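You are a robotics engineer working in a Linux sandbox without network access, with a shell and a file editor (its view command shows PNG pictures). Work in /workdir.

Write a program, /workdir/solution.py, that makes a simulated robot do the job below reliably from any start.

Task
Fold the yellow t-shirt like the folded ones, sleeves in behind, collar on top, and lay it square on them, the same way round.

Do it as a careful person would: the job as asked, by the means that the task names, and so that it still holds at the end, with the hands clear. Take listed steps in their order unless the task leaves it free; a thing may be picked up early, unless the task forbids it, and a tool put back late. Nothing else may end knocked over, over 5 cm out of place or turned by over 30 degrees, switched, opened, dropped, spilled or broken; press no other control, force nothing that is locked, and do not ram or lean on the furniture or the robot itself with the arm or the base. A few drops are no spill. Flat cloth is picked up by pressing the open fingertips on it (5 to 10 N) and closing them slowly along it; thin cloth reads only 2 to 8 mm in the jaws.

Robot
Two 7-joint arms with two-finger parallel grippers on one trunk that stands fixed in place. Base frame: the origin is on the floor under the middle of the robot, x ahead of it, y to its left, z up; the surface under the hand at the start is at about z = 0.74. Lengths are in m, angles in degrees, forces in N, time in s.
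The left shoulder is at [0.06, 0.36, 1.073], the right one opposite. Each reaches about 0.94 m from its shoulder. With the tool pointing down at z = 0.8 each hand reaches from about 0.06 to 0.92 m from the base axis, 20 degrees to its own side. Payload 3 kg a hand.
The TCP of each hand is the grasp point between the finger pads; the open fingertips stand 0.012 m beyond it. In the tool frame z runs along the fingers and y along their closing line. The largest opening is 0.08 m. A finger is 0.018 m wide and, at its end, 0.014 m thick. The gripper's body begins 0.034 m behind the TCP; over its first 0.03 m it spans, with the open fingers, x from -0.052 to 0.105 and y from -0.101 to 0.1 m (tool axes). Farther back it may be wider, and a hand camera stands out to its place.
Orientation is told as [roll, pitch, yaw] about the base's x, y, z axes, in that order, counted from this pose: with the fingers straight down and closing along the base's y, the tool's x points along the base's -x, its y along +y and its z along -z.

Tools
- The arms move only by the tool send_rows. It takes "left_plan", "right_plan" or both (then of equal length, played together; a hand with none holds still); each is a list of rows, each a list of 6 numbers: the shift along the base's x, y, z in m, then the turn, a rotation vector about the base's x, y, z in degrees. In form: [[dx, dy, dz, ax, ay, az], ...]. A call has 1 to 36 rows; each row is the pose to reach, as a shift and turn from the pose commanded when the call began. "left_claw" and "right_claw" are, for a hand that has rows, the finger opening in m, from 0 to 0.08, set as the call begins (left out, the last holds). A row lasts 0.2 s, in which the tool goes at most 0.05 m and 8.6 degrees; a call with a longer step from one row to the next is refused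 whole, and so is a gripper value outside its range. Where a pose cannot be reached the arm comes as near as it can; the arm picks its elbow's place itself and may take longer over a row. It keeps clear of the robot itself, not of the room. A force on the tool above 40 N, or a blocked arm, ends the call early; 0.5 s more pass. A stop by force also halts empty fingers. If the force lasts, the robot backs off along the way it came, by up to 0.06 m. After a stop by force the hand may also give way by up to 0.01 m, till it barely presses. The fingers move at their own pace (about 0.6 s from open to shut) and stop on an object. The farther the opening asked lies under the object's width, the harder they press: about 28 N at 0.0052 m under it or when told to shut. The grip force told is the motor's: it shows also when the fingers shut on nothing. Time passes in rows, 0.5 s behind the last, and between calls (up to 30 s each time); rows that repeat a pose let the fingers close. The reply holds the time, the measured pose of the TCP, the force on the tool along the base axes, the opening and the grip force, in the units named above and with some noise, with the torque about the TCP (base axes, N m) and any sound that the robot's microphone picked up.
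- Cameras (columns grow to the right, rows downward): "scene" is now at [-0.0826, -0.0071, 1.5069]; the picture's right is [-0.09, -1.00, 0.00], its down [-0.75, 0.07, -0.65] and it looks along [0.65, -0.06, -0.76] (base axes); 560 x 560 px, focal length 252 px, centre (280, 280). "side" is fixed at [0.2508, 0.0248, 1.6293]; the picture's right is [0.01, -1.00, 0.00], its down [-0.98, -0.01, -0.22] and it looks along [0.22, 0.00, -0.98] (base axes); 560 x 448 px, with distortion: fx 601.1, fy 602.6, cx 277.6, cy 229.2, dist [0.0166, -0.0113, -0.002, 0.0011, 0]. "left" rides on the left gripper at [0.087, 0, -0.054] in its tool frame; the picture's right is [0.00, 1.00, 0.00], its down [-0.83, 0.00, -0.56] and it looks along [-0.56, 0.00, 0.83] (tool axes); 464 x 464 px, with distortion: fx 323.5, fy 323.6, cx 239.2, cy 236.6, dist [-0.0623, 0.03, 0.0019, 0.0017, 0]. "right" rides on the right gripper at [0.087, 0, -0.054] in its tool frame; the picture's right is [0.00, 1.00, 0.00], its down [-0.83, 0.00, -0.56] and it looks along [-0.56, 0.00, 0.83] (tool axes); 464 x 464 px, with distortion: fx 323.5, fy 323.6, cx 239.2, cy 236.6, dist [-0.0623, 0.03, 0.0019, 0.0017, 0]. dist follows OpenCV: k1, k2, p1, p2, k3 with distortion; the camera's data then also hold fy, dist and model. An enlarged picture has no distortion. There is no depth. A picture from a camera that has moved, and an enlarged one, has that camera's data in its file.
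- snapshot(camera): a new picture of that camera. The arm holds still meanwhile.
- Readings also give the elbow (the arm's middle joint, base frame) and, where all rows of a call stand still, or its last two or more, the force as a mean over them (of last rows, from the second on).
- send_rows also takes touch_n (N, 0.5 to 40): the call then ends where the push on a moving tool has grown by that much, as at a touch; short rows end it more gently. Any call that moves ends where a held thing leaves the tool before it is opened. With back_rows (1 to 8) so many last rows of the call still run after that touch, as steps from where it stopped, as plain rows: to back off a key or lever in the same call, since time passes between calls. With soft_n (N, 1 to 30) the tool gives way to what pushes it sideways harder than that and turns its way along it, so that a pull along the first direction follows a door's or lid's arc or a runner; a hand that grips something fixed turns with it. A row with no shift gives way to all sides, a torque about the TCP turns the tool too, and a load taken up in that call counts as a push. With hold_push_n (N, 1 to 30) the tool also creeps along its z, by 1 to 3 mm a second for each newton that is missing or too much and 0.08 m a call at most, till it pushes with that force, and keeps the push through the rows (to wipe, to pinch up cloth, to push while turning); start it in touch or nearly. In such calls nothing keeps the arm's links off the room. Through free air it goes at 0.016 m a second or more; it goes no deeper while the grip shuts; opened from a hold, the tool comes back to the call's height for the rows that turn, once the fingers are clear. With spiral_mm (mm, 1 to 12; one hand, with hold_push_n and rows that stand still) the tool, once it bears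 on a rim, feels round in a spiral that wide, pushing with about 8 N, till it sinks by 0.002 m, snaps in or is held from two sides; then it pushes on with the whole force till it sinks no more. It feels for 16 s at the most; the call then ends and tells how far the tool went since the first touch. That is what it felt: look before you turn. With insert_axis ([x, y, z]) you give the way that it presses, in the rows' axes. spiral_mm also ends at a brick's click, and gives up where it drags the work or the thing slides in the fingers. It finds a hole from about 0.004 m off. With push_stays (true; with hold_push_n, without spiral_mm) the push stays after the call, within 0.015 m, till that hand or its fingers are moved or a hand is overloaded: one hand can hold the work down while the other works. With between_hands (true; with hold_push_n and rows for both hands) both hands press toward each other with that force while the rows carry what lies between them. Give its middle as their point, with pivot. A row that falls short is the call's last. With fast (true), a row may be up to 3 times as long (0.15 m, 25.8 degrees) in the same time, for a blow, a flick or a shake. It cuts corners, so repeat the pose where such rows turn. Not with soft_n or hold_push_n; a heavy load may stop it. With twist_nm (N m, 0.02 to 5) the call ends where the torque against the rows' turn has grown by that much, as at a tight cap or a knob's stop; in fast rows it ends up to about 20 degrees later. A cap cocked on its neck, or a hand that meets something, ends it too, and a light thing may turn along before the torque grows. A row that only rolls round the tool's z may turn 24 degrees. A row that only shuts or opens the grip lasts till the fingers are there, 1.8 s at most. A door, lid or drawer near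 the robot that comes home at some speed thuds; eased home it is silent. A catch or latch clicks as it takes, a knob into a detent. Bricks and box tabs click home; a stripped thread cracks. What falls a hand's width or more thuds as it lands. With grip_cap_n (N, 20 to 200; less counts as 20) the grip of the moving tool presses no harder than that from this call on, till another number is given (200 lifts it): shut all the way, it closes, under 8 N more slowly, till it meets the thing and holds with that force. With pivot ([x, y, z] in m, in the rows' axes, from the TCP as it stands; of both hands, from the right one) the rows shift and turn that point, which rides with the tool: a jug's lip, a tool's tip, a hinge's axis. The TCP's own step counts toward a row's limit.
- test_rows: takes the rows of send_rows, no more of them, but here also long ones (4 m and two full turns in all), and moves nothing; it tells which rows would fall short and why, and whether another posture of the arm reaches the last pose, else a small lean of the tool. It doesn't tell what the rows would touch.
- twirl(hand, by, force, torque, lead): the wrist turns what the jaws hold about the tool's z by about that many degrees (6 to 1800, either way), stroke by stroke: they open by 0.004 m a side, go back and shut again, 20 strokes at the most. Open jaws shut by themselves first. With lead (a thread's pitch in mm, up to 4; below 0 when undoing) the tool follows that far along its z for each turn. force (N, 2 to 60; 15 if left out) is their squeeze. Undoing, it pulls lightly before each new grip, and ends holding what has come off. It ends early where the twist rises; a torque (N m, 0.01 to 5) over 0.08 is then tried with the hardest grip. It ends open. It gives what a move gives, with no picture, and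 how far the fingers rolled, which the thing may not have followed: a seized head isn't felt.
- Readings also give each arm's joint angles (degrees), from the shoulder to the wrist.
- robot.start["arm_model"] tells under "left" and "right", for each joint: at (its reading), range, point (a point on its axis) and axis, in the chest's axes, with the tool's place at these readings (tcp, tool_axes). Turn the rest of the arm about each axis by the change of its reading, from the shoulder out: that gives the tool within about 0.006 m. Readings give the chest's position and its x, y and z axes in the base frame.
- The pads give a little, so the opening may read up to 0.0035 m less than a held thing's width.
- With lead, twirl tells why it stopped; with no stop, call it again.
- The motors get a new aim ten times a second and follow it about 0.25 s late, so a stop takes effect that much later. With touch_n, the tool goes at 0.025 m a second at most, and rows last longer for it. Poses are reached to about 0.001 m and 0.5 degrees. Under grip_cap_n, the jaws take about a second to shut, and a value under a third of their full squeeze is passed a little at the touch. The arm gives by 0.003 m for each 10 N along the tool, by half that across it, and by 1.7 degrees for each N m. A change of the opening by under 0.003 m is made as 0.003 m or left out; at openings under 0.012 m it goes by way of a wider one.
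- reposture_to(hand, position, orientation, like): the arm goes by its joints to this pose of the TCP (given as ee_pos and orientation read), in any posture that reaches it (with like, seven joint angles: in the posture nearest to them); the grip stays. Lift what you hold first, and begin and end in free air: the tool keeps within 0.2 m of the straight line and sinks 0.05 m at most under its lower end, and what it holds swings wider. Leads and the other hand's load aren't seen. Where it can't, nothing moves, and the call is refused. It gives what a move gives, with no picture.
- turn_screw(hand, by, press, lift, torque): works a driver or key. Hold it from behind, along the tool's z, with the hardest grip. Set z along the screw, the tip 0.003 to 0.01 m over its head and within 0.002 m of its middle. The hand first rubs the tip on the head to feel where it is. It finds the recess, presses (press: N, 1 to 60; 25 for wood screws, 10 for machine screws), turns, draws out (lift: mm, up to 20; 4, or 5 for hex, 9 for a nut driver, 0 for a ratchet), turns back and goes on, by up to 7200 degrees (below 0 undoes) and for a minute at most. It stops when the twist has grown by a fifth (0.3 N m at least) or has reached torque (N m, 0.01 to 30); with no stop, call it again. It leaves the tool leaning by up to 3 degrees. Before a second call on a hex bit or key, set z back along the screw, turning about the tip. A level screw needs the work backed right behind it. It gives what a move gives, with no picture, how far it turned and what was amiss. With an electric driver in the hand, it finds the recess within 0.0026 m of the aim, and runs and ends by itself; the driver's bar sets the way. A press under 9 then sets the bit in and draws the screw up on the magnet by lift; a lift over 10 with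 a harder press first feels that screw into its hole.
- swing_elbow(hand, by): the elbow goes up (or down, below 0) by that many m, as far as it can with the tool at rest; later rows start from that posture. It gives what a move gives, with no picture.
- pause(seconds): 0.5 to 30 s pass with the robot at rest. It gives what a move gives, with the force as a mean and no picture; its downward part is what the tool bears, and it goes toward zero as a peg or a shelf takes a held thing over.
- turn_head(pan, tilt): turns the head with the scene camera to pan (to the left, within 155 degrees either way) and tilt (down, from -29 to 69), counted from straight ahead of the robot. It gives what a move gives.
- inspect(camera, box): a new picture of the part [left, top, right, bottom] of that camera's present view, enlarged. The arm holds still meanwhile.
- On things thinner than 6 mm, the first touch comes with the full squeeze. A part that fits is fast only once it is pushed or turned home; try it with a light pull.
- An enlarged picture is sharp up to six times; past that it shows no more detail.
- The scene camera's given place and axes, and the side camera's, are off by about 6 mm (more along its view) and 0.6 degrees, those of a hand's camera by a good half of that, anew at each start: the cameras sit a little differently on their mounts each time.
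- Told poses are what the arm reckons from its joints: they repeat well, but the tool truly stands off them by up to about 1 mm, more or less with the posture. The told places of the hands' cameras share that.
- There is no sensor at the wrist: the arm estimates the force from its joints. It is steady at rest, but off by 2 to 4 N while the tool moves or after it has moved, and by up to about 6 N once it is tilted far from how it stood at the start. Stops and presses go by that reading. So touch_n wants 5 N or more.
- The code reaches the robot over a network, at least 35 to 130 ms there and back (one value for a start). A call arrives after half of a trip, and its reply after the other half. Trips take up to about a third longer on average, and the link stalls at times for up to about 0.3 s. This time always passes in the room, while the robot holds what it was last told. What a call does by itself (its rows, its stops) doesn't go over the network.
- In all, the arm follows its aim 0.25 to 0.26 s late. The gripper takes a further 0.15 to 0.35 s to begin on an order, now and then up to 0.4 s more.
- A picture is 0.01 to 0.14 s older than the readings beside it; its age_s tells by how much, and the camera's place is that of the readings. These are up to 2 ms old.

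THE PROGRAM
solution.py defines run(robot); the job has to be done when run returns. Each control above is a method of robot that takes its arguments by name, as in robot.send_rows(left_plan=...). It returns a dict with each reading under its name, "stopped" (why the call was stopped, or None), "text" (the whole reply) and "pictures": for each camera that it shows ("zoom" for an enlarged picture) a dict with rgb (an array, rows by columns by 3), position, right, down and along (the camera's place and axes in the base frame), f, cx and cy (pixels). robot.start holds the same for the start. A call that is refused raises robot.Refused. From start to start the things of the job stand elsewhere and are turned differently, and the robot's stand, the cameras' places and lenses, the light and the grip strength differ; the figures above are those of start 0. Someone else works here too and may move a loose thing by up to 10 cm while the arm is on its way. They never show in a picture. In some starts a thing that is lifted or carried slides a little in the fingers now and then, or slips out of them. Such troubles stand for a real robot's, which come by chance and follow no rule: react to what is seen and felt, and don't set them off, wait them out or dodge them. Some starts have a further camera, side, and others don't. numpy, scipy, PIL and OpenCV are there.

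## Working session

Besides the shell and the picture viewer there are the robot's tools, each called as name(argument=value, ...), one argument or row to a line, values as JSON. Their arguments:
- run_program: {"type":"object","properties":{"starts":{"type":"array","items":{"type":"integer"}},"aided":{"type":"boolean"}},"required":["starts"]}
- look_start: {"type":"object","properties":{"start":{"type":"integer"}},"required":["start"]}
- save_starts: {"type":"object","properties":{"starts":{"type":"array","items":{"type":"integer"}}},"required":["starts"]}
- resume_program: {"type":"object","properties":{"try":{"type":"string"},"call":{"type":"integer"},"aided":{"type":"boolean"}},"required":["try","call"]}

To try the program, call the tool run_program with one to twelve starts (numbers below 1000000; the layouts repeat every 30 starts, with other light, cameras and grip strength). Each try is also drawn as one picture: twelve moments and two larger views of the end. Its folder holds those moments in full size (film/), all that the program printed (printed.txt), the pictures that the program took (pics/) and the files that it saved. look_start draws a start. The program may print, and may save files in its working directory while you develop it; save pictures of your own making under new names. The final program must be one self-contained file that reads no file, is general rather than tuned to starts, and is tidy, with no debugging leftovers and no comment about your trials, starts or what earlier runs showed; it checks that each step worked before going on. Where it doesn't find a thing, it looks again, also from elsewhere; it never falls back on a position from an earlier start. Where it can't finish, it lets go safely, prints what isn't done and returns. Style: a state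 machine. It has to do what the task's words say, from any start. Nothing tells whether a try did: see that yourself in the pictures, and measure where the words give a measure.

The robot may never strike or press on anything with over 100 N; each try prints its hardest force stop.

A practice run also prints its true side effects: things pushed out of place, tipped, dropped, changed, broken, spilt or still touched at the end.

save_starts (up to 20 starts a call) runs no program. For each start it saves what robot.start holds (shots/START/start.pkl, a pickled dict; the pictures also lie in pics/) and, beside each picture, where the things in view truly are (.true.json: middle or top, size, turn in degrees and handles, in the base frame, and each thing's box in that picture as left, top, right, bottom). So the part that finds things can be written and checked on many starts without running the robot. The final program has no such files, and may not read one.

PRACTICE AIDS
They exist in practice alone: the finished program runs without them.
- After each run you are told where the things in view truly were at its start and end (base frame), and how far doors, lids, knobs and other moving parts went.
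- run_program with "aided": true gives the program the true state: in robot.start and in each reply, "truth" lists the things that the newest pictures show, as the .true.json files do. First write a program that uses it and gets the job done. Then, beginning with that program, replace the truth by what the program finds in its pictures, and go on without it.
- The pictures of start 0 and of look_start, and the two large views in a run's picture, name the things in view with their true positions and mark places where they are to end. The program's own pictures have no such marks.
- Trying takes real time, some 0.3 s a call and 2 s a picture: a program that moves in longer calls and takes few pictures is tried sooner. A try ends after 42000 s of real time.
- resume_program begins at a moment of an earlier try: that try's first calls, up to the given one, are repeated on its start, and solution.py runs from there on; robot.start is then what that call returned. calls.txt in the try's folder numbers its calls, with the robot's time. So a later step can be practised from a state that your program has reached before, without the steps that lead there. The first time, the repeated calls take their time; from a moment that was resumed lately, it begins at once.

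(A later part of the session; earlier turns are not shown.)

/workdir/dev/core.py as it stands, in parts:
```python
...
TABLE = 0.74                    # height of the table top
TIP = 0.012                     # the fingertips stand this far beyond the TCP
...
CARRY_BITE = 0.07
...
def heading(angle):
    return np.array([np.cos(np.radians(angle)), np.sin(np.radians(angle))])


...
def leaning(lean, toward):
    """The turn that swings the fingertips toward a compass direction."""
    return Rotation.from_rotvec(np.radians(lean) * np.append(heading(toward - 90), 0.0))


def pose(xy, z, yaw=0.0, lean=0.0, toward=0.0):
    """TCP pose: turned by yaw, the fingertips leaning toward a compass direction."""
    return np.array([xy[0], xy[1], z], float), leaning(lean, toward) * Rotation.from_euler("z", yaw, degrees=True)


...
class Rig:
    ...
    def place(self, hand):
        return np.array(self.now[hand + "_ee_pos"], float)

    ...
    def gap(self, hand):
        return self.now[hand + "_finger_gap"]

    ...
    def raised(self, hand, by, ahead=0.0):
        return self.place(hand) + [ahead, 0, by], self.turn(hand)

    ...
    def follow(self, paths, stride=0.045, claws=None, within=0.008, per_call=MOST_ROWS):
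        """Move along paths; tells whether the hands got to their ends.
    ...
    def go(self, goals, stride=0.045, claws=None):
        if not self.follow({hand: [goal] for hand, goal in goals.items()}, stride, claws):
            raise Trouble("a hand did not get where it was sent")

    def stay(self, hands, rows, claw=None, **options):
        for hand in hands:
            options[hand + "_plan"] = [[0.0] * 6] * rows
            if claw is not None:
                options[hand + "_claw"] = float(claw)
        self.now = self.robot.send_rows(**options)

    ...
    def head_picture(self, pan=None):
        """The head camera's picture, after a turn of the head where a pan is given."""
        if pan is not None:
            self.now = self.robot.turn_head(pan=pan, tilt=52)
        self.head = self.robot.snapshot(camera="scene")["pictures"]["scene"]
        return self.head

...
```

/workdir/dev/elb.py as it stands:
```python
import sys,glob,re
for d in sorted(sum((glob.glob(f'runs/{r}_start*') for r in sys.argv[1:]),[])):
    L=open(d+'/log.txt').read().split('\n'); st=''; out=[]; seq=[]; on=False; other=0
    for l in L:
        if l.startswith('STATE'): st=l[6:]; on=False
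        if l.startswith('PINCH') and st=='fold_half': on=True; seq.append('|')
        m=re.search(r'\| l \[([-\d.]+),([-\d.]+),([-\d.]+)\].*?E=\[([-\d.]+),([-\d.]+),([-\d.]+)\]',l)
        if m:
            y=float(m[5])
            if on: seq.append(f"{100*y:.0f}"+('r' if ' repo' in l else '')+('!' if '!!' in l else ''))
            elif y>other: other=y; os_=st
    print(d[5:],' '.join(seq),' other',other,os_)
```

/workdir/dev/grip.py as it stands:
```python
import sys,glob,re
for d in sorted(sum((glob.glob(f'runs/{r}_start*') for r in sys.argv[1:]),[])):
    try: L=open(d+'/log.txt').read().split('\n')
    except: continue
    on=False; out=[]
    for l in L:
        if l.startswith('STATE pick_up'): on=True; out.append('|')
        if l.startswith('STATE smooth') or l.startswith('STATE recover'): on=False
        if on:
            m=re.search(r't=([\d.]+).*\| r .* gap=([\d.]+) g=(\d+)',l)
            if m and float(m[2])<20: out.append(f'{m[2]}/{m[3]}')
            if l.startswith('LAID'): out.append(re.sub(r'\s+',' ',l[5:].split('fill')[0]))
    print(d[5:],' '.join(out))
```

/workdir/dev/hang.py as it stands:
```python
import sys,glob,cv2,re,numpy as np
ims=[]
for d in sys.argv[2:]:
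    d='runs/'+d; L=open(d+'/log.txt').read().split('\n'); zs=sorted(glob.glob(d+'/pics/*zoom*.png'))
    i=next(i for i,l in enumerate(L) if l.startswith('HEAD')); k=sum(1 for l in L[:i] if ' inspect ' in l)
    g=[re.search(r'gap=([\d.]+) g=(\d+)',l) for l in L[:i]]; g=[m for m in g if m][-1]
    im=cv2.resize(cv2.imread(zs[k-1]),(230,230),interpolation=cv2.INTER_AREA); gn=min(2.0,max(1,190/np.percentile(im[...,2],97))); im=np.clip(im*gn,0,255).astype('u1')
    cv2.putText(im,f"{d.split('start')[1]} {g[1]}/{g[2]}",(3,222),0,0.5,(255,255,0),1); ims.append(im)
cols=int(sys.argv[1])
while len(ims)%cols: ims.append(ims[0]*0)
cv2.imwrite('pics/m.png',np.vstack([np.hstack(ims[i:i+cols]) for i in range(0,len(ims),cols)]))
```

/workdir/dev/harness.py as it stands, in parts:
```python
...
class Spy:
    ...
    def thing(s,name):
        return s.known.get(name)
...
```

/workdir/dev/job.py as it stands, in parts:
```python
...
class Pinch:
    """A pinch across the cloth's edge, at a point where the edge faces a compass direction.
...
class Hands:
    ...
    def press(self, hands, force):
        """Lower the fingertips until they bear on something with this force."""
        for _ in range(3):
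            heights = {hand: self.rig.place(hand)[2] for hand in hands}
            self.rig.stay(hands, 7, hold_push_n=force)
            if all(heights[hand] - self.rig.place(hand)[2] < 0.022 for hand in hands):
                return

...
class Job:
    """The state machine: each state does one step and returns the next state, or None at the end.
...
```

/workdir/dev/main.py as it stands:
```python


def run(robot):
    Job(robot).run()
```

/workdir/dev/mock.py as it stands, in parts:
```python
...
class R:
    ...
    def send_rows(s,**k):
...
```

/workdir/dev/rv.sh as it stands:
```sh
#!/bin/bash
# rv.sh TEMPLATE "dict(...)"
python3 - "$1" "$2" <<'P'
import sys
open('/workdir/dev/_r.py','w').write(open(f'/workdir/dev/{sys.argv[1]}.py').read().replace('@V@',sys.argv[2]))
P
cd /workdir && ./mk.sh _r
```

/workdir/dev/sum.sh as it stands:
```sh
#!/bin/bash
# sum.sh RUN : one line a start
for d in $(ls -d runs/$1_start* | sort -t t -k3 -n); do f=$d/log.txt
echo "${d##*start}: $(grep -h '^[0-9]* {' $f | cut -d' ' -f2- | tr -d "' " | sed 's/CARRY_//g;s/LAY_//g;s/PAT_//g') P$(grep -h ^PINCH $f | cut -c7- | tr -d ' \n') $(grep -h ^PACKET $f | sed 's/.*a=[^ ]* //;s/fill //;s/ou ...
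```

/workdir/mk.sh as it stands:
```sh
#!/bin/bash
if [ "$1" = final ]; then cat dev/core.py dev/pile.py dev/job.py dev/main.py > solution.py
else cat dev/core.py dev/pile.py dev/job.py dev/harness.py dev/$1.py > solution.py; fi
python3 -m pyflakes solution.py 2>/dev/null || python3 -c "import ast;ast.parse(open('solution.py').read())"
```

```bash
cd /workdir && grep -B6 -A12 'left the tool' runs/023_start132/log.txt | cut -c1-200; grep -l 'passed its limit' runs/*/log.txt; grep -l 'near the other arm' runs/*/log.txt
```

```text
closeup [ 0.004 -0.012] 0.991
#49 send t=78.4 w=772 | l [0.757,0.137,0.762] [0,0,-96] Fz=-1.9 gap=34.2 g=0 E=[0.37,0.3,1.17] | r [0.736,-0.031,0.762] [0,0,83] Fz=1.5 gap=33.4 g=0 E=[0.36,-0.25,1.15] 
#50 send t=80.4 w=812 hold_p=7.0 | l [0.758,0.137,0.756] [0,0,-96] Fz=7.5 gap=34.6 g=1 E=[0.37,0.3,1.17] | r [0.735,-0.031,0.757] [0,0,83] Fz=6.3 gap=33.4 g=0 E=[0.36,-0.25,1.15] 
#51 send t=86.2 w=916 hold_p=7.0 left_c=0.0 right_=0.0 | l [0.758,0.136,0.756] [0,0,-96] Fz=6.8 gap=3.8 g=20 E=[0.37,0.3,1.17] | r [0.735,-0.03,0.756] [0,0,83] Fz=7.5 gap=6.5 g=3 E=[0.36,-0.25,1.15] 
#52 send t=87.3 w=936 | l [0.758,0.136,0.756] [0,0,-96] Fz=6.9 gap=3.8 g=20 E=[0.37,0.3,1.17] | r [0.735,-0.03,0.756] [0,0,83] Fz=7.4 gap=6.5 g=2 E=[0.36,-0.25,1.15] 
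PINCH [3.8, 6.5]
#53 send t=89.1 w=971 | l [0.683,0.147,0.862] [1,-6,-97] Fz=-1.3 gap=3.8 g=20 E=[0.31,0.34,1.29] | r [0.663,-0.023,0.863] [-1,-6,83] Fz=1.7 gap=0.0 g=14 E=[0.31,-0.28,1.27] !! stopped in row 5 (right 
SHORT {'left': [-0.311, 0.036, -0.08], 'right': [-0.31, 0.038, -0.081]}
#54 send t=92.2 w=1038 | l [0.372,0.183,0.782] [15,-11,-100] Fz=-0.8 gap=3.8 g=20 E=[0.29,0.4,1.3] | r [0.354,0.015,0.781] [-15,-12,86] Fz=0.5 gap=0.0 g=14 E=[0.14,-0.16,1.32] 
#55 send t=93.3 w=1065 left_c=0.024 right_=0.024 | l [0.372,0.183,0.782] [15,-12,-100] Fz=0.2 gap=23.6 g=0 E=[0.29,0.4,1.3] | r [0.354,0.015,0.781] [-15,-12,86] Fz=0.9 gap=23.9 g=0 E=[0.14,-0.16,1.32]
#56 send t=95.7 w=1114 | l [0.306,0.192,0.807] [-5,-12,-96] Fz=-2.6 gap=23.6 g=0 E=[0.14,0.31,1.39] | r [0.287,0.022,0.807] [5,-12,82] Fz=-0.9 gap=23.9 g=0 E=[0.23,-0.28,1.34] 
#57 send t=96.6 w=1122 | l [0.306,0.191,0.842] [-5,-12,-96] Fz=-1.6 gap=23.6 g=0 E=[0.07,0.31,1.4] | r [0.287,0.022,0.843] [5,-12,82] Fz=-0.7 gap=23.9 g=0 E=[0.21,-0.31,1.36] 
#58 send t=100.7 w=1128 | l [0.4,0.2,0.86] [0,0,0] Fz=-1.7 gap=23.6 g=0 E=[0.12,0.32,1.39] | r [0.4,-0.199,0.86] [0,0,0] Fz=0.7 gap=23.9 g=0 E=[0.14,-0.36,1.39] 
#59 repo t=102.6 w=1132 | l [0.53,0.3,1.031] [0,0,0] Fz=-1.8 gap=23.6 g=0 E=[0.09,0.35,1.4] 
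#60 repo t=106.6 w=1138 | r [0.53,-0.3,1.03] [0,0,0] Fz=1.5 gap=23.9 g=0 E=[0.09,-0.36,1.4] 
STATE check_half
#61 snapshot {'camera': 'scene'}
#62 inspect {'camera': 'scene', 'box': [186, 215, 329, 358]}
FIT [1, -1] 0.212
runs/019_start35/log.txt
runs/019_start44/log.txt
runs/019_start46/log.txt
runs/012_start1/log.txt
runs/013_start1/log.txt
```

```bash
cd /workdir && sed -n 53,57p runs/031_start161/calls.txt | cut -c1-220; cat runs/031_start161/printed.txt; ls runs/031_start161/film runs/031_start161/pics | tr '\n' ' ' | cut -c1-900
```

```text
53 96.2 s send_rows
54 98.5 s send_rows
55 101.1 s send_rows
56 104.6 s reposture_to
57 108.4 s reposture_to
The shirt lies folded on the pile.
runs/031_start161/film: 00_0s.png 01_11s.png 02_32s.png 03_42s.png 04_63s.png 05_79s.png 06_99s.png 07_109s.png 08_132s.png 09_152s.png 10_179s.png 11_205s.png  runs/031_start161/pics: 000_left.json 000_left.png 000_right.json 000_right.png 000_scene.json 000_scene.png 000_side.json 000_side.png 002_right.json 002_right.png 004_right.json 004_right.png 007_right.json 007_right.png 011_scene.json 011_scene.png 012_zoom.json 012_zoom.png 014_right.json 014_right.png 015_left.json 015_left.png 030_scene.json 030_scene.png 031_zoom.json 031_zoom.png 033_left.json 033_left.png 034_right.json 034_right.png 049_scene.json 049_scene.png 050_zoom.json 050_zoom.png 052_right.json 052_right.png 056_left.json 056_left.png 057_right.json 057_right.png 073_scene.json 073_scene.png 074_zoom.json 074_zoom.png 075_scene.json 075_scene.png 076_zoom.json 076_zoom.png 078_right.json 078_right.png 081_right.
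```

```bash
cd /workdir && ./mk.sh e11
```

```text
(no output)
```

run_program(
  starts=[180,181,184,185,189,192,201,203,204,205,208,224],
)

```text
start 180: the program ran to its end; ended at 229 s after 148 calls; force stops 0; side effects: none; picture: runs/042_start180/film.png
truly, at the start (base frame, m): yellow t-shirt middle [0.536, -0.012, 0.742], its own corners (two of the hem, then the upper outer ends) [[0.277, -0.13, 0.742], [0.341, 0.196, 0.742], [0.698, 0.213, 0.743], [0.6, -0.282, 0.743]], the middle of its top edge [0.735, -0.051, 0.742], 100% lying open; folded white t-shirt middle [0.462, -0.406, 0.771], turned -108.0 degrees; folded red t-shirt middle [0.471, -0.405, 0.75], turned -110.0 degrees
truly, at the end (base frame, m): yellow t-shirt middle [0.452, -0.398, 0.795], its own corners (two of the hem, then the upper outer ends) [[0.542, -0.406, 0.788], [0.527, -0.475, 0.794], [0.514, -0.395, 0.799], [0.459, -0.32, 0.782]], the middle of its top edge [0.56, -0.423, 0.786], 27% lying open; folded white t-shirt middle [0.462, -0.406, 0.771], turned -108.0 degrees; folded red t-shirt middle [0.471, -0.405, 0.75], turned -110.0 degrees
The shirt lies folded on the pile.

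start 181: the program ran to its end; ended at 228 s after 146 calls; force stops 0; side effects: none; picture: runs/042_start181/film.png
truly, at the start (base frame, m): yellow t-shirt middle [0.541, 0.019, 0.742], its own corners (two of the hem, then the upper outer ends) [[0.317, -0.157, 0.742], [0.302, 0.176, 0.742], [0.645, 0.277, 0.743], [0.667, -0.228, 0.743]], the middle of its top edge [0.744, 0.028, 0.742], 100% lying open; folded white t-shirt middle [0.465, -0.525, 0.771], turned -57.0 degrees; folded red t-shirt middle [0.47, -0.52, 0.75], turned -60.0 degrees
truly, at the end (base frame, m): yellow t-shirt middle [0.461, -0.526, 0.795], its own corners (two of the hem, then the upper outer ends) [[0.525, -0.474, 0.787], [0.555, -0.517, 0.791], [0.478, -0.468, 0.808], [0.399, -0.467, 0.787]], the middle of its top edge [0.551, -0.469, 0.783], 27% lying open; folded white t-shirt middle [0.465, -0.525, 0.771], turned -57.0 degrees; folded red t-shirt middle [0.47, -0.52, 0.75], turned -60.0 degrees
The shirt lies folded on the pile.

start 184: the program ran to its end; ended at 236 s after 146 calls; force stops 0; side effects: none; picture: runs/042_start184/film.png
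truly, at the start (base frame, m): yellow t-shirt middle [0.538, -0.033, 0.742], its own corners (two of the hem, then the upper outer ends) [[0.324, -0.222, 0.742], [0.291, 0.11, 0.742], [0.628, 0.229, 0.743], [0.677, -0.273, 0.743]], the middle of its top edge [0.74, -0.013, 0.742], 100% lying open; folded white t-shirt middle [0.496, -0.503, 0.771], turned -117.0 degrees; folded red t-shirt middle [0.505, -0.499, 0.75], turned -119.0 degrees
truly, at the end (base frame, m): yellow t-shirt middle [0.494, -0.496, 0.795], its own corners (two of the hem, then the upper outer ends) [[0.595, -0.499, 0.794], [0.563, -0.552, 0.786], [0.556, -0.479, 0.81], [0.517, -0.405, 0.777]], the middle of its top edge [0.576, -0.542, 0.783], 27% lying open; folded white t-shirt middle [0.496, -0.503, 0.771], turned -116.0 degrees; folded red t-shirt middle [0.505, -0.499, 0.75], turned -119.0 degrees
The shirt lies folded on the pile.

start 185: the program ran to its end; ended at 232 s after 150 calls; force stops 0; side effects: none; picture: runs/042_start185/film.png
truly, at the start (base frame, m): yellow t-shirt middle [0.508, -0.012, 0.742], its own corners (two of the hem, then the upper outer ends) [[0.256, -0.145, 0.742], [0.301, 0.185, 0.742], [0.656, 0.223, 0.743], [0.588, -0.277, 0.743]], the middle of its top edge [0.709, -0.039, 0.742], 100% lying open; folded white t-shirt middle [0.454, -0.435, 0.771], turned -79.0 degrees; folded red t-shirt middle [0.465, -0.423, 0.75], turned -82.0 degrees
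truly, at the end (base frame, m): yellow t-shirt middle [0.445, -0.431, 0.793], its own corners (two of the hem, then the upper outer ends) [[0.533, -0.396, 0.789], [0.544, -0.457, 0.788], [0.472, -0.394, 0.803], [0.425, -0.346, 0.792]], the middle of its top edge [0.543, -0.422, 0.784], 27% lying open; folded white t-shirt middle [0.455, -0.435, 0.771], turned -79.0 degrees; folded red t-shirt middle [0.465, -0.423, 0.75], turned -82.0 degrees
The shirt lies folded on the pile.

start 189: the program ran to its end; ended at 228 s after 150 calls; force stops 0; side effects: none; picture: runs/042_start189/film.png
truly, at the start (base frame, m): yellow t-shirt middle [0.549, 0.029, 0.742], its own corners (two of the hem, then the upper outer ends) [[0.356, -0.182, 0.742], [0.288, 0.144, 0.742], [0.61, 0.299, 0.743], [0.71, -0.194, 0.742]], the middle of its top edge [0.748, 0.07, 0.742], 100% lying open; folded white t-shirt middle [0.528, -0.529, 0.771], turned -85.0 degrees; folded red t-shirt middle [0.54, -0.521, 0.75], turned -87.0 degrees
truly, at the end (base frame, m): yellow t-shirt middle [0.523, -0.526, 0.795], its own corners (two of the hem, then the upper outer ends) [[0.614, -0.506, 0.788], [0.623, -0.546, 0.792], [0.557, -0.472, 0.807], [0.528, -0.494, 0.791]], the middle of its top edge [0.622, -0.516, 0.783], 25% lying open; folded white t-shirt middle [0.528, -0.529, 0.771], turned -85.0 degrees; folded red t-shirt middle [0.54, -0.521, 0.75], turned -87.0 degrees
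The shirt lies folded on the pile.

start 192: the program ran to its end; ended at 251 s after 153 calls; force stops 0; side effects: none; picture: runs/042_start192/film.png
truly, at the start (base frame, m): yellow t-shirt middle [0.566, 0.069, 0.742], its own corners (two of the hem, then the upper outer ends) [[0.313, -0.062, 0.742], [0.361, 0.268, 0.742], [0.716, 0.302, 0.743], [0.643, -0.197, 0.743]], the middle of its top edge [0.767, 0.04, 0.742], 100% lying open; folded white t-shirt middle [0.543, -0.372, 0.771], turned -61.0 degrees; folded red t-shirt middle [0.55, -0.368, 0.75], turned -64.0 degrees
truly, at the end (base frame, m): yellow t-shirt middle [0.531, -0.378, 0.795], its own corners (two of the hem, then the upper outer ends) [[0.61, -0.308, 0.792], [0.62, -0.355, 0.791], [0.545, -0.32, 0.809], [0.485, -0.333, 0.791]], the middle of its top edge [0.629, -0.332, 0.8], 26% lying open; folded white t-shirt middle [0.544, -0.372, 0.771], turned -61.0 degrees; folded red t-shirt middle [0.55, -0.368, 0.75], turned -64.0 degrees
The shirt lies folded on the pile.

start 201: the program ran to its end; ended at 266 s after 179 calls; force stops 0; side effects: none; picture: runs/042_start201/film.png
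truly, at the start (base frame, m): yellow t-shirt middle [0.563, 0.103, 0.742], its own corners (two of the hem, then the upper outer ends) [[0.358, -0.096, 0.742], [0.31, 0.234, 0.742], [0.64, 0.37, 0.743], [0.714, -0.13, 0.743]], the middle of its top edge [0.764, 0.133, 0.742], 100% lying open; folded white t-shirt middle [0.485, -0.323, 0.771], turned -92.0 degrees; folded red t-shirt middle [0.495, -0.321, 0.75], turned -94.0 degrees
truly, at the end (base frame, m): yellow t-shirt middle [0.474, -0.307, 0.794], its own corners (two of the hem, then the upper outer ends) [[0.569, -0.298, 0.792], [0.562, -0.329, 0.798], [0.517, -0.252, 0.806], [0.453, -0.225, 0.791]], the middle of its top edge [0.578, -0.302, 0.786], 27% lying open; folded white t-shirt middle [0.485, -0.323, 0.771], turned -92.0 degrees; folded red t-shirt middle [0.495, -0.321, 0.75], turned -94.0 degrees
The shirt lies folded on the pile.

start 203: the program ran to its end; ended at 230 s after 151 calls; force stops 0; side effects: none; picture: runs/042_start203/film.png
truly, at the start (base frame, m): yellow t-shirt middle [0.567, -0.033, 0.742], its own corners (two of the hem, then the upper outer ends) [[0.37, -0.239, 0.742], [0.309, 0.089, 0.742], [0.634, 0.236, 0.743], [0.726, -0.26, 0.743]], the middle of its top edge [0.766, 0.004, 0.742], 100% lying open; folded white t-shirt middle [0.401, -0.39, 0.771], turned -96.0 degrees; folded red t-shirt middle [0.411, -0.393, 0.75], turned -99.0 degrees
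truly, at the end (base frame, m): yellow t-shirt middle [0.385, -0.381, 0.795], its own corners (two of the hem, then the upper outer ends) [[0.482, -0.376, 0.8], [0.476, -0.421, 0.8], [0.429, -0.329, 0.805], [0.351, -0.312, 0.791]], the middle of its top edge [0.492, -0.397, 0.799], 25% lying open; folded white t-shirt middle [0.401, -0.39, 0.771], turned -96.0 degrees; folded red t-shirt middle [0.411, -0.393, 0.75], turned -99.0 degrees
The shirt lies folded on the pile.

start 204: the program ran to its end; ended at 266 s after 174 calls; force stops 0; side effects: none; picture: runs/042_start204/film.png
truly, at the start (base frame, m): yellow t-shirt middle [0.584, 0.066, 0.742], its own corners (two of the hem, then the upper outer ends) [[0.418, -0.166, 0.742], [0.311, 0.149, 0.742], [0.611, 0.342, 0.743], [0.774, -0.136, 0.743]], the middle of its top edge [0.776, 0.132, 0.742], 100% lying open; folded white t-shirt middle [0.488, -0.419, 0.771], turned -115.0 degrees; folded red t-shirt middle [0.497, -0.415, 0.75], turned -118.0 degrees
truly, at the end (base frame, m): yellow t-shirt middle [0.481, -0.41, 0.795], its own corners (two of the hem, then the upper outer ends) [[0.57, -0.438, 0.792], [0.545, -0.488, 0.783], [0.532, -0.382, 0.804], [0.492, -0.334, 0.79]], the middle of its top edge [0.571, -0.449, 0.783], 26% lying open; folded white t-shirt middle [0.488, -0.419, 0.771], turned -115.0 degrees; folded red t-shirt middle [0.497, -0.415, 0.75], turned -118.0 degrees
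The shirt lies folded on the pile.

start 205: the program ran to its end; ended at 264 s after 168 calls; force stops 0; side effects: none; picture: runs/042_start205/film.png
truly, at the start (base frame, m): yellow t-shirt middle [0.57, 0.04, 0.742], its own corners (two of the hem, then the upper outer ends) [[0.419, -0.202, 0.742], [0.292, 0.106, 0.742], [0.58, 0.317, 0.743], [0.772, -0.15, 0.743]], the middle of its top edge [0.757, 0.117, 0.742], 100% lying open; folded white t-shirt middle [0.5, -0.508, 0.771], turned -77.0 degrees; folded red t-shirt middle [0.51, -0.495, 0.75], turned -80.0 degrees
truly, at the end (base frame, m): yellow t-shirt middle [0.49, -0.506, 0.794], its own corners (two of the hem, then the upper outer ends) [[0.58, -0.477, 0.792], [0.576, -0.513, 0.799], [0.526, -0.458, 0.808], [0.462, -0.451, 0.791]], the middle of its top edge [0.591, -0.488, 0.786], 26% lying open; folded white t-shirt middle [0.5, -0.508, 0.771], turned -77.0 degrees; folded red t-shirt middle [0.51, -0.495, 0.75], turned -80.0 degrees
The shirt lies folded on the pile.

start 208: the program ran to its end; ended at 249 s after 153 calls; force stops 0; side effects: none; picture: runs/042_start208/film.png
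truly, at the start (base frame, m): yellow t-shirt middle [0.546, 0.044, 0.742], its own corners (two of the hem, then the upper outer ends) [[0.288, -0.077, 0.742], [0.349, 0.25, 0.742], [0.705, 0.271, 0.743], [0.613, -0.225, 0.743]], the middle of its top edge [0.745, 0.007, 0.742], 100% lying open; folded white t-shirt middle [0.493, -0.438, 0.771], turned -113.0 degrees; folded red t-shirt middle [0.502, -0.434, 0.75], turned -115.0 degrees; linen basket middle [0.835, -0.62, 0.785], turned -82.0 degrees
truly, at the end (base frame, m): yellow t-shirt middle [0.476, -0.43, 0.794], its own corners (two of the hem, then the upper outer ends) [[0.577, -0.422, 0.796], [0.54, -0.483, 0.795], [0.447, -0.505, 0.783], [0.506, -0.348, 0.781]], the middle of its top edge [0.575, -0.478, 0.783], 28% lying open; folded white t-shirt middle [0.493, -0.438, 0.771], turned -113.0 degrees; folded red t-shirt middle [0.502, -0.434, 0.75], turned -115.0 degrees
The shirt lies folded on the pile.

start 224: the program ran to its end; ended at 350 s after 232 calls; force stops 0; side effects: none; picture: runs/042_start224/film.png
truly, at the start (base frame, m): yellow t-shirt middle [0.489, -0.097, 0.742], its own corners (two of the hem, then the upper outer ends) [[0.25, -0.252, 0.742], [0.266, 0.08, 0.742], [0.616, 0.149, 0.743], [0.592, -0.355, 0.743]], the middle of its top edge [0.692, -0.107, 0.742], 100% lying open; folded white t-shirt middle [0.441, -0.578, 0.771], turned -105.0 degrees; folded red t-shirt middle [0.451, -0.577, 0.75], turned -108.0 degrees
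truly, at the end (base frame, m): yellow t-shirt middle [0.465, -0.576, 0.801], its own corners (two of the hem, then the upper outer ends) [[0.51, -0.526, 0.79], [0.512, -0.588, 0.784], [0.515, -0.669, 0.782], [0.574, -0.522, 0.749]], the middle of its top edge [0.514, -0.628, 0.783], 24% lying open; folded white t-shirt middle [0.441, -0.578, 0.771], turned -105.0 degrees; folded red t-shirt middle [0.451, -0.577, 0.75], turned -108.0 degrees
Not done: the folded shirt is not on the pile (the shirt does not lie folded with its front on top).
```

```bash
cd /workdir; dev/sum.sh 042 | sed 's/ None//g' | awk '{n=split($0,a," => "); print a[1]" => "a[2]" ..("n-1").. "a[n]}'; python3 dev/elb.py 042 | awk '{m=0; for(i=2;i<=NF-3;i++){v=$i+0; if(v>m)m=v}; printf "%s:%d/%s ",substr($1,10),m,$(NF-1)}'; echo; grep -h '!!' runs/042*/log.txt | cut -c1-250; grep -h HEAD runs/042_start*/log.txt | sort | uniq -c; python3 dev/shots.py 042 6 300 PACKET:0,LAID:0,LAID:-1
```

```text
180: P[3.2,3.2][4.8,3.2][2.8,3.2][5.6] 230x196 0.97 => d=[001 003] a=-0.9 209x184 0.93 out 003 off 010 ..(3).. d=[002 003] a=-0.5 221x193 0.92 out 008 off 009 2short 
181: P[3.2,3.6][3.2,2.9][2.2,2.5][7.2] 222x187 0.98 => d=[009 002] a=-1.4 207x176 0.96 out 005 off 019 ..(3).. d=[007 001] a=0.7 215x191 0.94 out 005 off 012 
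184: P[3.8,3.8][4.1,3.2][2.2,3.2][7.3] 220x187 0.99 => d=[005 0. ] a=0.3 210x185 0.97 out 002 off 011 ..(3).. d=[005 004] a=0.7 214x191 0.96 out 002 off 010 
185: P[4.7,3.9][3.1,4.3][2.3,3.1][8.6] 214x189 0.97 => d=[ 009 -002] a=-2.0 202x176 0.94 out 008 off 022 ..(4).. d=[001 005] a=-2.0 215x194 0.96 out 002 off 015 2short 
189: P[4.7,3.2][3.8,3.9][3.6,2.9][8.6] 217x179 0.97 => d=[005 003] a=0.0 201x171 0.96 out 005 off 015 ..(4).. d=[006 002] a=0.5 217x181 0.96 out 002 off 009 2short 
192: P[3.7,3.2][3.2,3.0][2.9,2.9][7.6] 226x192 0.98 => d=[ 001 -005] a=-5.5 209x177 0.94 out 002 off 017 ..(4).. d=[-001 0. ] a=-3.8 212x183 0.95 out 001 off 012 
201: P[2.6,3.1][3.7,3.4][2.9,3.6][2.9,2.8][8.2] 215x180 0.98 => d=[-002 009] a=1.9 209x177 0.96 out 001 off 014 ..(4).. d=[-002 015] a=1.2 217x184 0.96 out 001 off 020 1short 
203: P[3.7,3.1][3.1,3.1][3.1,2.7][6.5] 223x182 0.97 => d=[-0. 0.01] a=7.4 214x178 0.95 out 001 off 027 ..(4).. d=[-005 006] a=5.5 215x184 0.96 out 002 off 019 
204: P[3.9,3.1][3.4,3.4][3.4,3.6][3.4,2.8][7.8] 218x185 0.98 => d=[002 004] a=0.4 207x169 0.95 out 003 off 011 ..(4).. d=[002 003] a=1.8 215x182 0.96 out 002 off 010 1short 
205: P[3.5,3.8][2.9,3.5][3.2,4.5][3.2,3.2][7.4] 219x186 0.98 => d=[ 002 -002] a=-1.3 206x178 0.98 out 002 off 012 ..(3).. d=[001 001] a=-1.7 213x186 0.97 out 002 off 008 
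208: P[3.5,2.9][3.5,3.2][2.6,2.6][6.1] 230x192 0.97 => d=[-003 004] a=3.1 211x175 0.94 out 002 off 014 ..(4).. d=[-002 001] a=-0.3 224x192 0.95 out 002 off 006 2short 
224: P[3.6,3.9][3.6,3.4][3.1,2.5][5.3][7.0][7.0] 230x190 0.97 => d=[027 0. ] a=24.9 215x174 0.89 out 005 off 076 bare 1 ..(6).. d=[028 008] a=-8.2 212x191 0.87 out 009 off 048 bare 1 2short TROUBLE lay_down the shirt does not lie folded with its front on top;TROUBLE find_packet the shirt does not lie folded with its front on top;TROUBLE find_packet the shirt does not lie folded with its front on top;TROUBLE find_packet the shirt does not lie folded with its front on top;TROUBLE find_packet the shirt does not lie folded with its front on top;TROUBLE find_packet the shirt does not lie folded with its front on top;TROUBLE find_packet the shirt does not lie folded with its front on top;TROUBLE find_packet the shirt does not lie folded with its front on top;
180:35/0.36 181:36/0.36 184:39/0.36 185:34/0.34 189:36/0.36 192:41/0.35 201:36/0.38 203:38/0.36 204:40/0.35 205:38/0.35 208:39/0.35 224:36/0.36 
     14 HEAD (array([0., 0.]), 0.0)
```

View /workdir/pics/m.png

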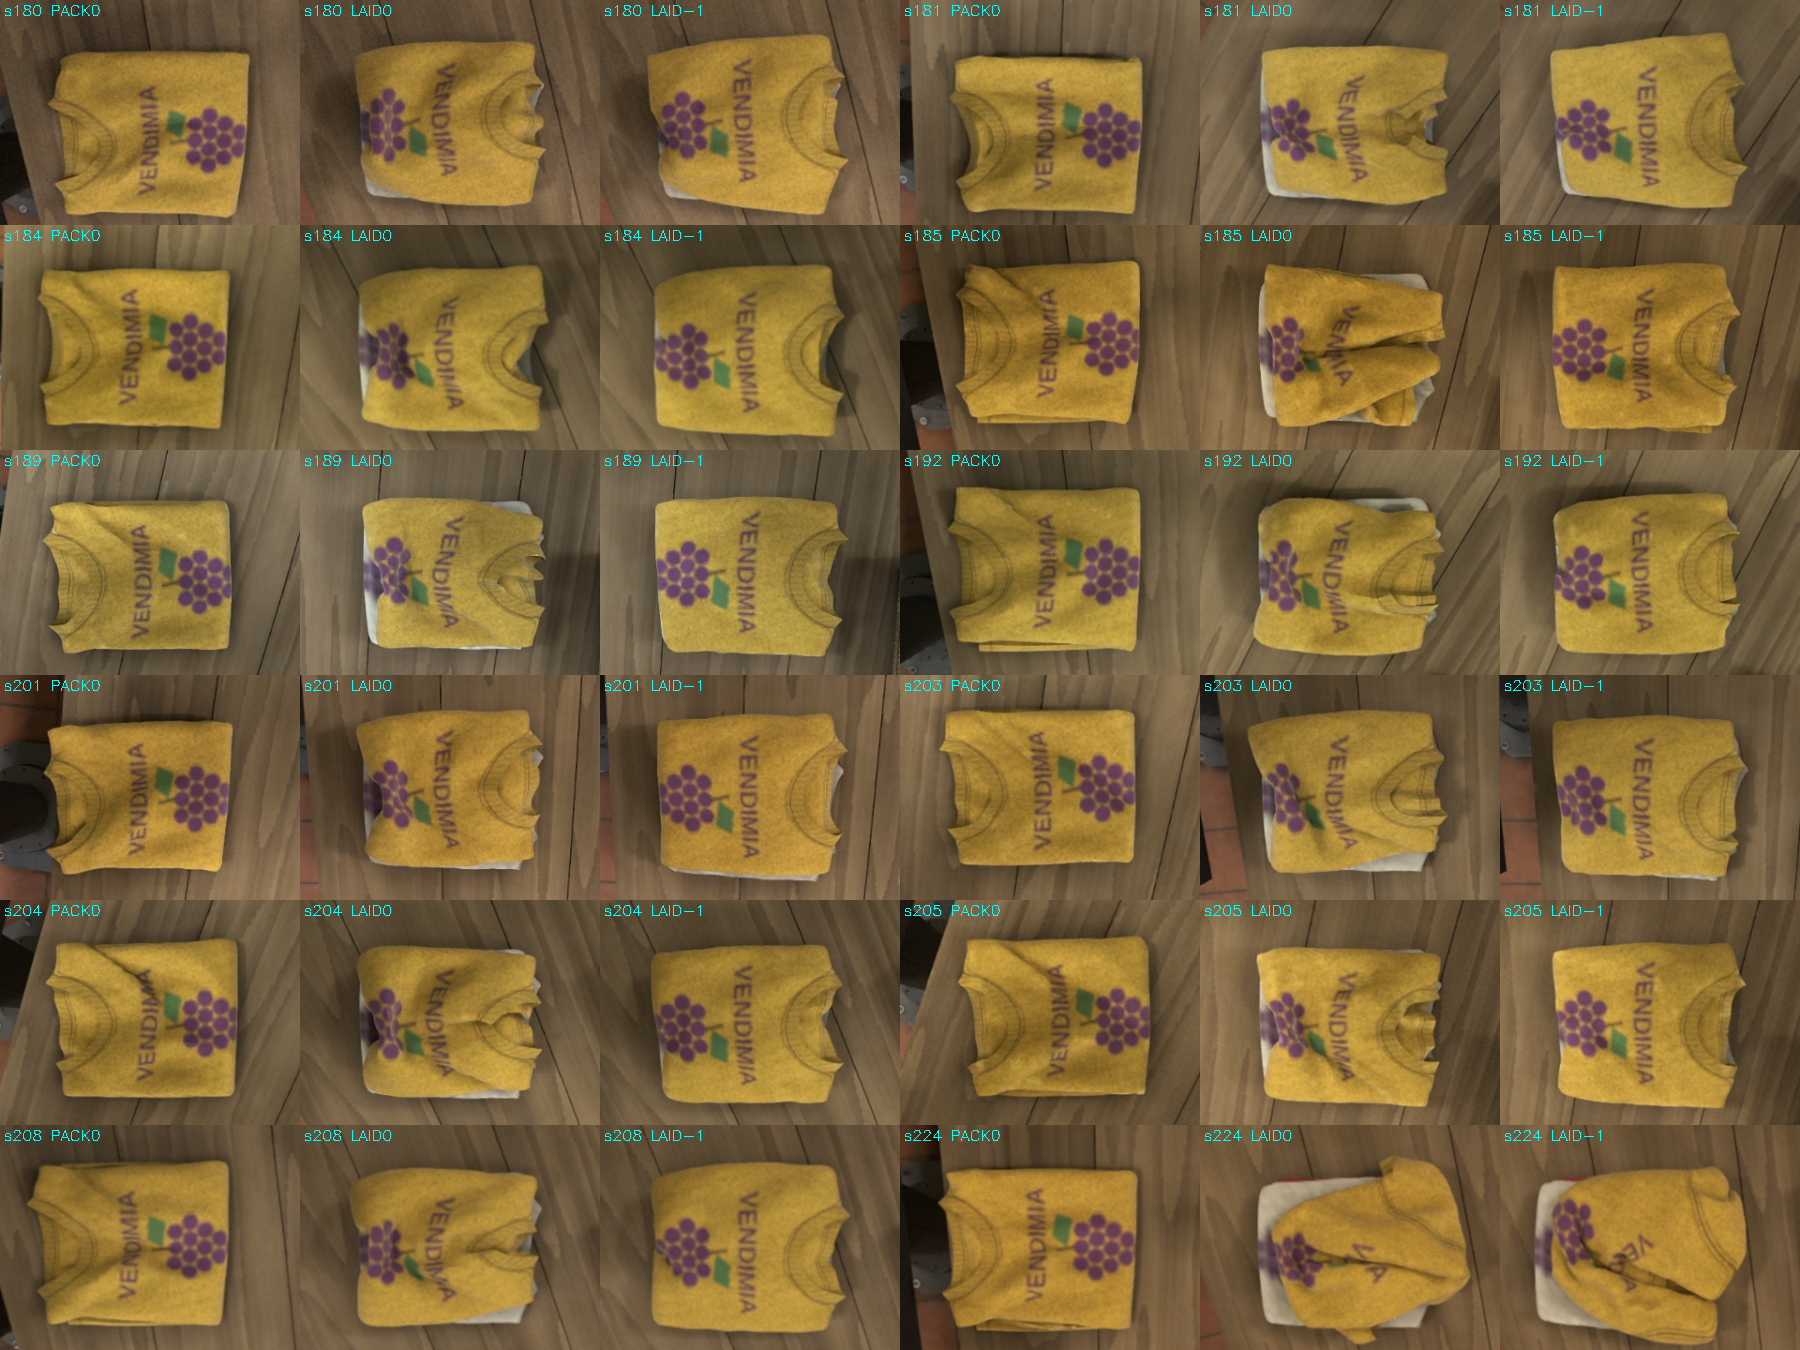

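```bash
cd /workdir && cat > dev/grip2.py <<'E'
import sys,glob,re,numpy as np
R=[]
for d in sorted(sum((glob.glob(f'runs/{r}_start*') for r in sys.argv[1:]),[])):
    L=open(d+'/log.txt').read().split('\n')
    try: i=L.index('STATE pick_up'); k=L.index('STATE lay_down')
    except ValueError: continue
    pk=[l for l in L[:i] if l.startswith('PACKET')][-1]; ln,w=map(float,re.search(r'([\d.]+)x([\d.]+)',pk).groups())
    G=[re.search(r'\| r \S+ \[\S+,(\S+)\] .*gap=([\d.]+) g=(\d+)',l) for l in L[i:k]]; G=[(int(m[1]),float(m[2]),int(m[3])) for m in G if m and float(m[2])<20]
    cu=[l for l in L[i:k] if l.startswith('closeup')][0]
    R.append((ln,w,G[0][1],G[0][2],G[-1][1],G[-1][2],G[0][0]-G[-1][0],d[5:],cu[8:]))
R.sort(key=lambda r:r[4])
for r in R[:22]: print(*r)
A=np.array([r[:7] for r in R],float); print(len(R)); print(np.corrcoef(A.T).round(2)[:,[2,4]].T)
for lo,hi in ((0,.2155),(.2155,.2205),(.2205,.2255),(.2255,1)):
    m=(A[:,0]>lo)&(A[:,0]<=hi); print(lo,m.sum(),A[m].mean(0).round(3))
E
python3 dev/grip2.py 023 027 031 041 042; python3 dev/grip.py 042 | grep -E '224|180'; grep -h SHORT runs/042*/log.txt | cut -c1-110
```

```text
0.228 0.19 7.7 12 3.7 40 211 031_start170 [ 0.001 -0.004] 0.997
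0.227 0.193 8.1 9 4.4 42 212 023_start124 [ 0.    -0.006] 0.989
0.219 0.176 6.4 20 4.4 32 206 031_start153 [-0.001 -0.004] 0.991
0.219 0.177 7.9 14 4.6 31 192 023_start131 [-0.002 -0.003] 0.992
0.227 0.176 6.5 11 4.7 31 162 027_start125 [ 0.    -0.003] 0.984
0.225 0.186 6.3 15 4.7 44 190 031_start175 [ 0.005 -0.008] 0.995
0.237 0.198 6.3 11 4.8 26 222 027_start144 [ 0.003 -0.011] 0.996
0.223 0.182 6.5 24 4.8 40 196 042_start203 [ 0.    -0.004] 0.994
0.218 0.187 5.3 25 4.9 23 195 027_start143 [ 0.004 -0.006] 0.992
0.23 0.19 5.3 5 5.0 4 191 042_start224 [ 0.001 -0.009] 0.989
0.228 0.183 6.2 15 5.1 26 207 041_start200 [ 0.003 -0.002] 0.985
0.23 0.196 5.6 33 5.2 33 186 042_start180 [-0.001 -0.008] 0.987
0.219 0.188 6.6 18 5.4 28 159 023_start126 [-0.002 -0.011] 0.994
0.23 0.192 6.1 25 5.4 41 192 042_start208 [ 0.001 -0.011] 0.986
0.217 0.179 8.6 11 5.7 3 189 042_start189 [0.003 0.001] 0.989
0.219 0.186 7.4 21 5.8 18 191 042_start205 [ 0.002 -0.004] 0.988
0.213 0.185 6.6 21 5.9 19 210 027_start140 [ 0.001 -0.006] 0.981
0.213 0.183 7.5 16 6.0 11 150 023_start121 [0.001 0.003] 0.995
0.226 0.189 6.9 17 6.0 15 173 041_start182 [ 0.    -0.009] 0.99
0.221 0.19 6.9 18 6.0 15 226 041_start206 [ 0.004 -0.003] 0.986
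0.23 0.192 7.3 11 6.2 9 201 027_start128 [ 0.003 -0.005] 0.994
0.222 0.185 8.4 34 6.2 26 161 031_start155 [-0.001 -0.007] 0.985
60
[[-0.47 -0.15  1.    0.07  0.65 -0.3  -0.33]
 [-0.52  0.06  0.65  0.15  1.   -0.54 -0.37]]
0 11 [  0.213   0.184   8.064  19.273   7.182  16.545 177.   ]
0.2155 22 [2.18000e-01 1.85000e-01 7.71800e+00 2.07730e+01 6.41800e+00 1.93180e+01
 1.86636e+02]
0.2205 13 [  0.223   0.189   7.5    17.923   6.346  18.538 181.538]
0.2255 14 [  0.229   0.191   6.836  15.286   5.543  23.    188.429]
042_start180 | 5.6/33 5.2/33 5.2/33 5.2/33 d=[0.001 0.003] a=-0.9 0.209x0.184 
042_start224 | 5.3/5 5.0/4 5.0/4 5.0/4 d=[0.027 0. ] a=24.9 0.215x0.174  | 7.0/6 6.7/6 6.7/5 6.7/6 d=[0.028 0.005] a=3.9 0.211x0.183  | 7.0/12 7.0/13 7.0/12 7.0/11
SHORT {'left': [0.042, 0.0, 0.01], 'right': [0.085, -0.001, 0.021]}
SHORT {'left': [-0.0, 0.015, 0.003], 'right': [0.004, -0.027, 0.002]}
SHORT {'left': [0.08, 0.001, 0.016], 'right': [0.105, 0.0, 0.021]}
SHORT {'left': [0.0, 0.016, 0.0], 'right': [0.005, -0.029, 0.001]}
SHORT {'left': [0.077, -0.0, 0.021], 'right': [0.04, -0.001, 0.01]}
SHORT {'left': [0.003, 0.026, 0.002], 'right': [0.0, -0.018, 0.003]}
SHORT {'left': [-0.002, 0.031, 0.025], 'right': [0.032, 0.023, 0.025]}
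SHORT {'left': [-0.007, 0.03, 0.026], 'right': [0.026, 0.026, 0.025]}
SHORT {'left': [0.081, 0.001, 0.02], 'right': [0.112, 0.002, 0.029]}
SHORT {'left': [-0.001, 0.008, 0.0], 'right': [0.007, -0.035, 0.002]}
SHORT {'left': [0.158, -0.001, 0.029], 'right': [0.141, -0.001, 0.024]}
SHORT {'left': [0.037, 0.157, 0.004], 'right': [0.036, -0.056, 0.002]}
```

```bash
cd /workdir && awk '/STATE pick_up/{f=1} /STATE smooth/{exit} f' runs/042_start224/log.txt | cut -c1-150 | head -14; grep -B2 -A2 SHORT runs/042_start185/log.txt runs/042_start224/log.txt | cut -d- -f2- | cut -c1-230; python3 dev/hang.py 6 042_start224 042_start180 042_start208 042_start203 042_start185 042_start189
```

```text
STATE pick_up
#99 send t=149.4 w=1495 right_=0.07 | r [0.429,-0.112,0.85] [0,0,88] Fz=0.2 gap=69.4 g=0 E=[0.17,-0.3,1.37] 
#100 snapshot {'camera': 'right'}
closeup [ 0.001 -0.009] 0.989
#101 send t=150.7 w=1504 | r [0.432,-0.101,0.769] [0,0,88] Fz=3.0 gap=69.4 g=0 E=[0.24,-0.27,1.33] 
#102 send t=152.7 w=1551 hold_p=7.0 | r [0.432,-0.101,0.763] [0,0,87] Fz=3.8 gap=69.4 g=0 E=[0.24,-0.27,1.33] 
#103 send t=158.6 w=1708 hold_p=7.0 right_=0.0 | r [0.432,-0.101,0.758] [0,0,87] Fz=6.1 gap=5.3 g=5 E=[0.24,-0.26,1.32] 
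PINCH [5.3]
#104 send t=161.3 w=1774 | r [0.328,-0.096,1.038] [0,0,87] Fz=0.0 gap=5.0 g=4 E=[-0.03,-0.38,1.39] 
STATE carry
#105 send t=167.8 w=1911 | r [0.531,-0.598,1.038] [0,0,-104] Fz=0.8 gap=5.0 g=4 E=[0.13,-0.39,1.39] 
#106 inspect {'camera': 'scene', 'box': [346, 195, 487, 336]}
HEAD (array([0., 0.]), 0.0)
STATE lay_down
#77 send t=114.4 w=1457 | l [0.379,0.121,0.858] [-5,-12,-97] Fz=-1.6 gap=24.2 g=0 E=[0.14,0.32,1.39] | r [0.356,-0.055,0.858] [5,-12,81] Fz=0.8 gap=23.8 g=0 E=[0.22,-0.23,1.33] 
#78 send t=115.5 w=1459 | l [0.42,0.121,0.866] [-5,-12,-97] Fz=-0.8 gap=24.2 g=0 E=[0.17,0.34,1.38] | r [0.371,-0.055,0.861] [5,-12,81] Fz=-0.1 gap=23.8 g=0 E=[0.23,-0.25,1.33] 
runs/042_start185/log.txt:SHORT {'left': [0.08, 0.001, 0.016], 'right': [0.105, 0.0, 0.021]}
#79 swin t=116.4 w=1460 by=0.08 | l [0.42,0.121,0.866] [-5,-12,-97] Fz=-0.6 gap=24.2 g=0 E=[0.17,0.34,1.38] 
#80 send t=119.5 w=1464 | l [0.42,0.234,0.866] [-4,-4,-42] Fz=-2.0 gap=24.2 g=0 E=[0.11,0.29,1.39] | r [0.395,-0.221,0.86] [5,-5,40] Fz=-1.2 gap=23.8 g=0 E=[0.2,-0.26,1.35] 
0.029, 0.001]}
#81 repo t=121.8 w=1467 | l [0.529,0.3,1.03] [0,0,0] Fz=-2.4 gap=24.2 g=0 E=[0.08,0.34,1.4] 
#82 repo t=125.9 w=1473 | r [0.53,-0.3,1.031] [0,0,0] Fz=-0.1 gap=23.8 g=0 E=[0.09,-0.36,1.4] 
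-
#79 send t=118.4 w=1443 | l [0.332,0.006,0.853] [-5,-12,-92] Fz=1.1 gap=24.1 g=0 E=[0.23,0.22,1.32] | r [0.332,-0.172,0.856] [5,-12,86] Fz=0.7 gap=23.5 g=0 E=[0.27,-0.42,1.32] 
#80 send t=119.2 w=1444 | l [0.342,0.008,0.854] [-5,-13,-91] Fz=0.7 gap=24.1 g=0 E=[0.23,0.22,1.32] | r [0.35,-0.172,0.859] [5,-12,86] Fz=0.1 gap=23.5 g=0 E=[0.27,-0.41,1.32] 
0.001, 0.029], 'right': [0.141, -0.001, 0.024]}
#81 swin t=120.1 w=1446 by=0.08 | l [0.342,0.008,0.854] [-5,-13,-91] Fz=0.6 gap=24.1 g=0 E=[0.23,0.22,1.32] 
#82 send t=121.1 w=1448 | l [0.363,0.093,0.856] [-4,-13,-92] Fz=0.7 gap=24.1 g=0 E=[0.23,0.26,1.33] | r [0.364,-0.194,0.858] [5,-12,86] Fz=0.1 gap=23.5 g=0 E=[0.26,-0.42,1.32] 
0.056, 0.002]}
#83 repo t=125.5 w=1455 | l [0.529,0.3,1.03] [0,0,0] Fz=1.0 gap=24.1 g=0 E=[0.09,0.36,1.4] 
#84 repo t=131.3 w=1463 | r [0.53,-0.3,1.03] [0,0,0] Fz=0.9 gap=23.5 g=0 E=[0.09,-0.35,1.4] 
```

View /workdir/pics/m.png

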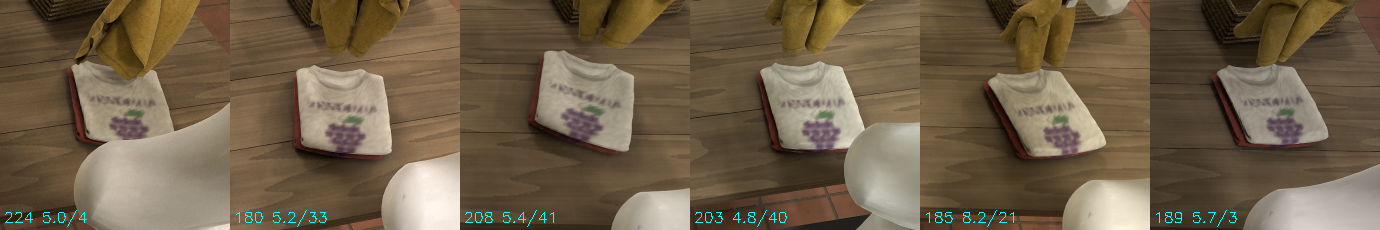

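```bash
cd /workdir && python3 dev/elb.py 042 | grep -E 'start(192|204|184|208)'; cat > dev/r10.py <<'E'
def experiment(spy):
    V=dict(bite=0.07,cover=-0.004,press=7,tilt=0,cap=30,turn=-200,again=0); V.update(@V@); say(V)
    j=Job(spy); rig=j.rig; H=j.hands; yaw=V['yaw']; out=yaw-90; z=TABLE+0.014; length=V['length']
    at=np.array(V['tcp'])+heading(out)*(0.035-0.004); p=Pinch(at,out,yaw,V['bite'],V['cover']); res=[]
    def head():
        rig.head_picture(); t=spy.thing('yellow'); d=rig.place('right')[2]-np.array(t['own_corners']+[t['neck']])[:,2]; res.append(f"{rig.gap('right')*1000:.1f}/{rig.now['right_grip_force']:.0f} {(d*1000).round().astype(int)}")
    def P(h): a,t=p.pose(h); return a,leaning(V['tilt'],out+180)*t
    for k in range(1+V['again']):
        rig.follow({'right':[P(z+TIP+0.03),P(z+TIP+0.003)]},claws={'right':V['bite']})
        H.press(['right'],V['press'])
        if V.get('twice'): H.press(['right'],V['press'])
        z0=rig.place('right')[2]
        rig.stay(['right'],2,claw=0,hold_push_n=V['press'],**({'grip_cap_n':V['first_cap']} if V.get('first_cap') else {})); res.append(f"z {z0:.4f}>{rig.place('right')[2]:.4f} {rig.gap('right')*1000:.1f}/{rig.now['right_grip_force']:.0f}")
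        rig.stay(['right'],3,claw=0,grip_cap_n=V['cap']); res.append(f"{rig.gap('right')*1000:.1f}/{rig.now['right_grip_force']:.0f}")
        if k<V['again']:
            rig.follow({'right':3*[rig.raised('right',0.003)]}); rig.stay(['right'],1,claw=V['bite'],grip_cap_n=200); rig.go({'right':rig.raised('right',0.03)})
    hang=length-CARRY_BITE+0.014; start,way=rig.place('right')[:2],heading(out+180)*hang
    rig.follow({'right':[pose(start+0.4*way,z+0.7*hang,yaw),pose(start+0.6*way,0.772+TIP+hang+0.08,yaw)]},stride=0.03); head()
    rig.follow({'right':[pose((0.5,-0.2),rig.place('right')[2],yaw)]})
    rig.now=spy.send_rows(right_plan=[[0,0,0,0,0,V['turn']*(i+1)/9] for i in range(9)]+[[0,0,0,0,0,V['turn']]]*3); head()
    print(*res,sep=' | ')
E
dev/rv.sh r10 "dict(tcp=(0.432,-0.101),yaw=87.5,length=0.23,again=1)"
```

```text
042_start184 | 27 28 29 30 30 30 31 30 30 30 29 27 20 15 15 19 27 32 31 30 29 30 32 34 37 39 30 31 31 31 34 36r  other 0.36 find_shirt
042_start192 | 31 32 33 34 35 35 35 34 33 33 32 32 41 37 37 37 36 35 35 35 35 35 35 33 30 28 34 39 36 36 34 35r  other 0.35 find_shirt
042_start204 | 32 33 33 33 33 33 32 31 31 30 31 31 30 30 30 30 31 31 31 30 30 30 30 33 36 40 32 33 33 30 35r  other 0.35 find_shirt
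042_start208 | 30 31 32 33 34 34 34 34 33 32 31 31 39 35 35 35 35 34 33 33 34 34 34 32 29 28 34 34 29 35r  other 0.35 find_shirt
```

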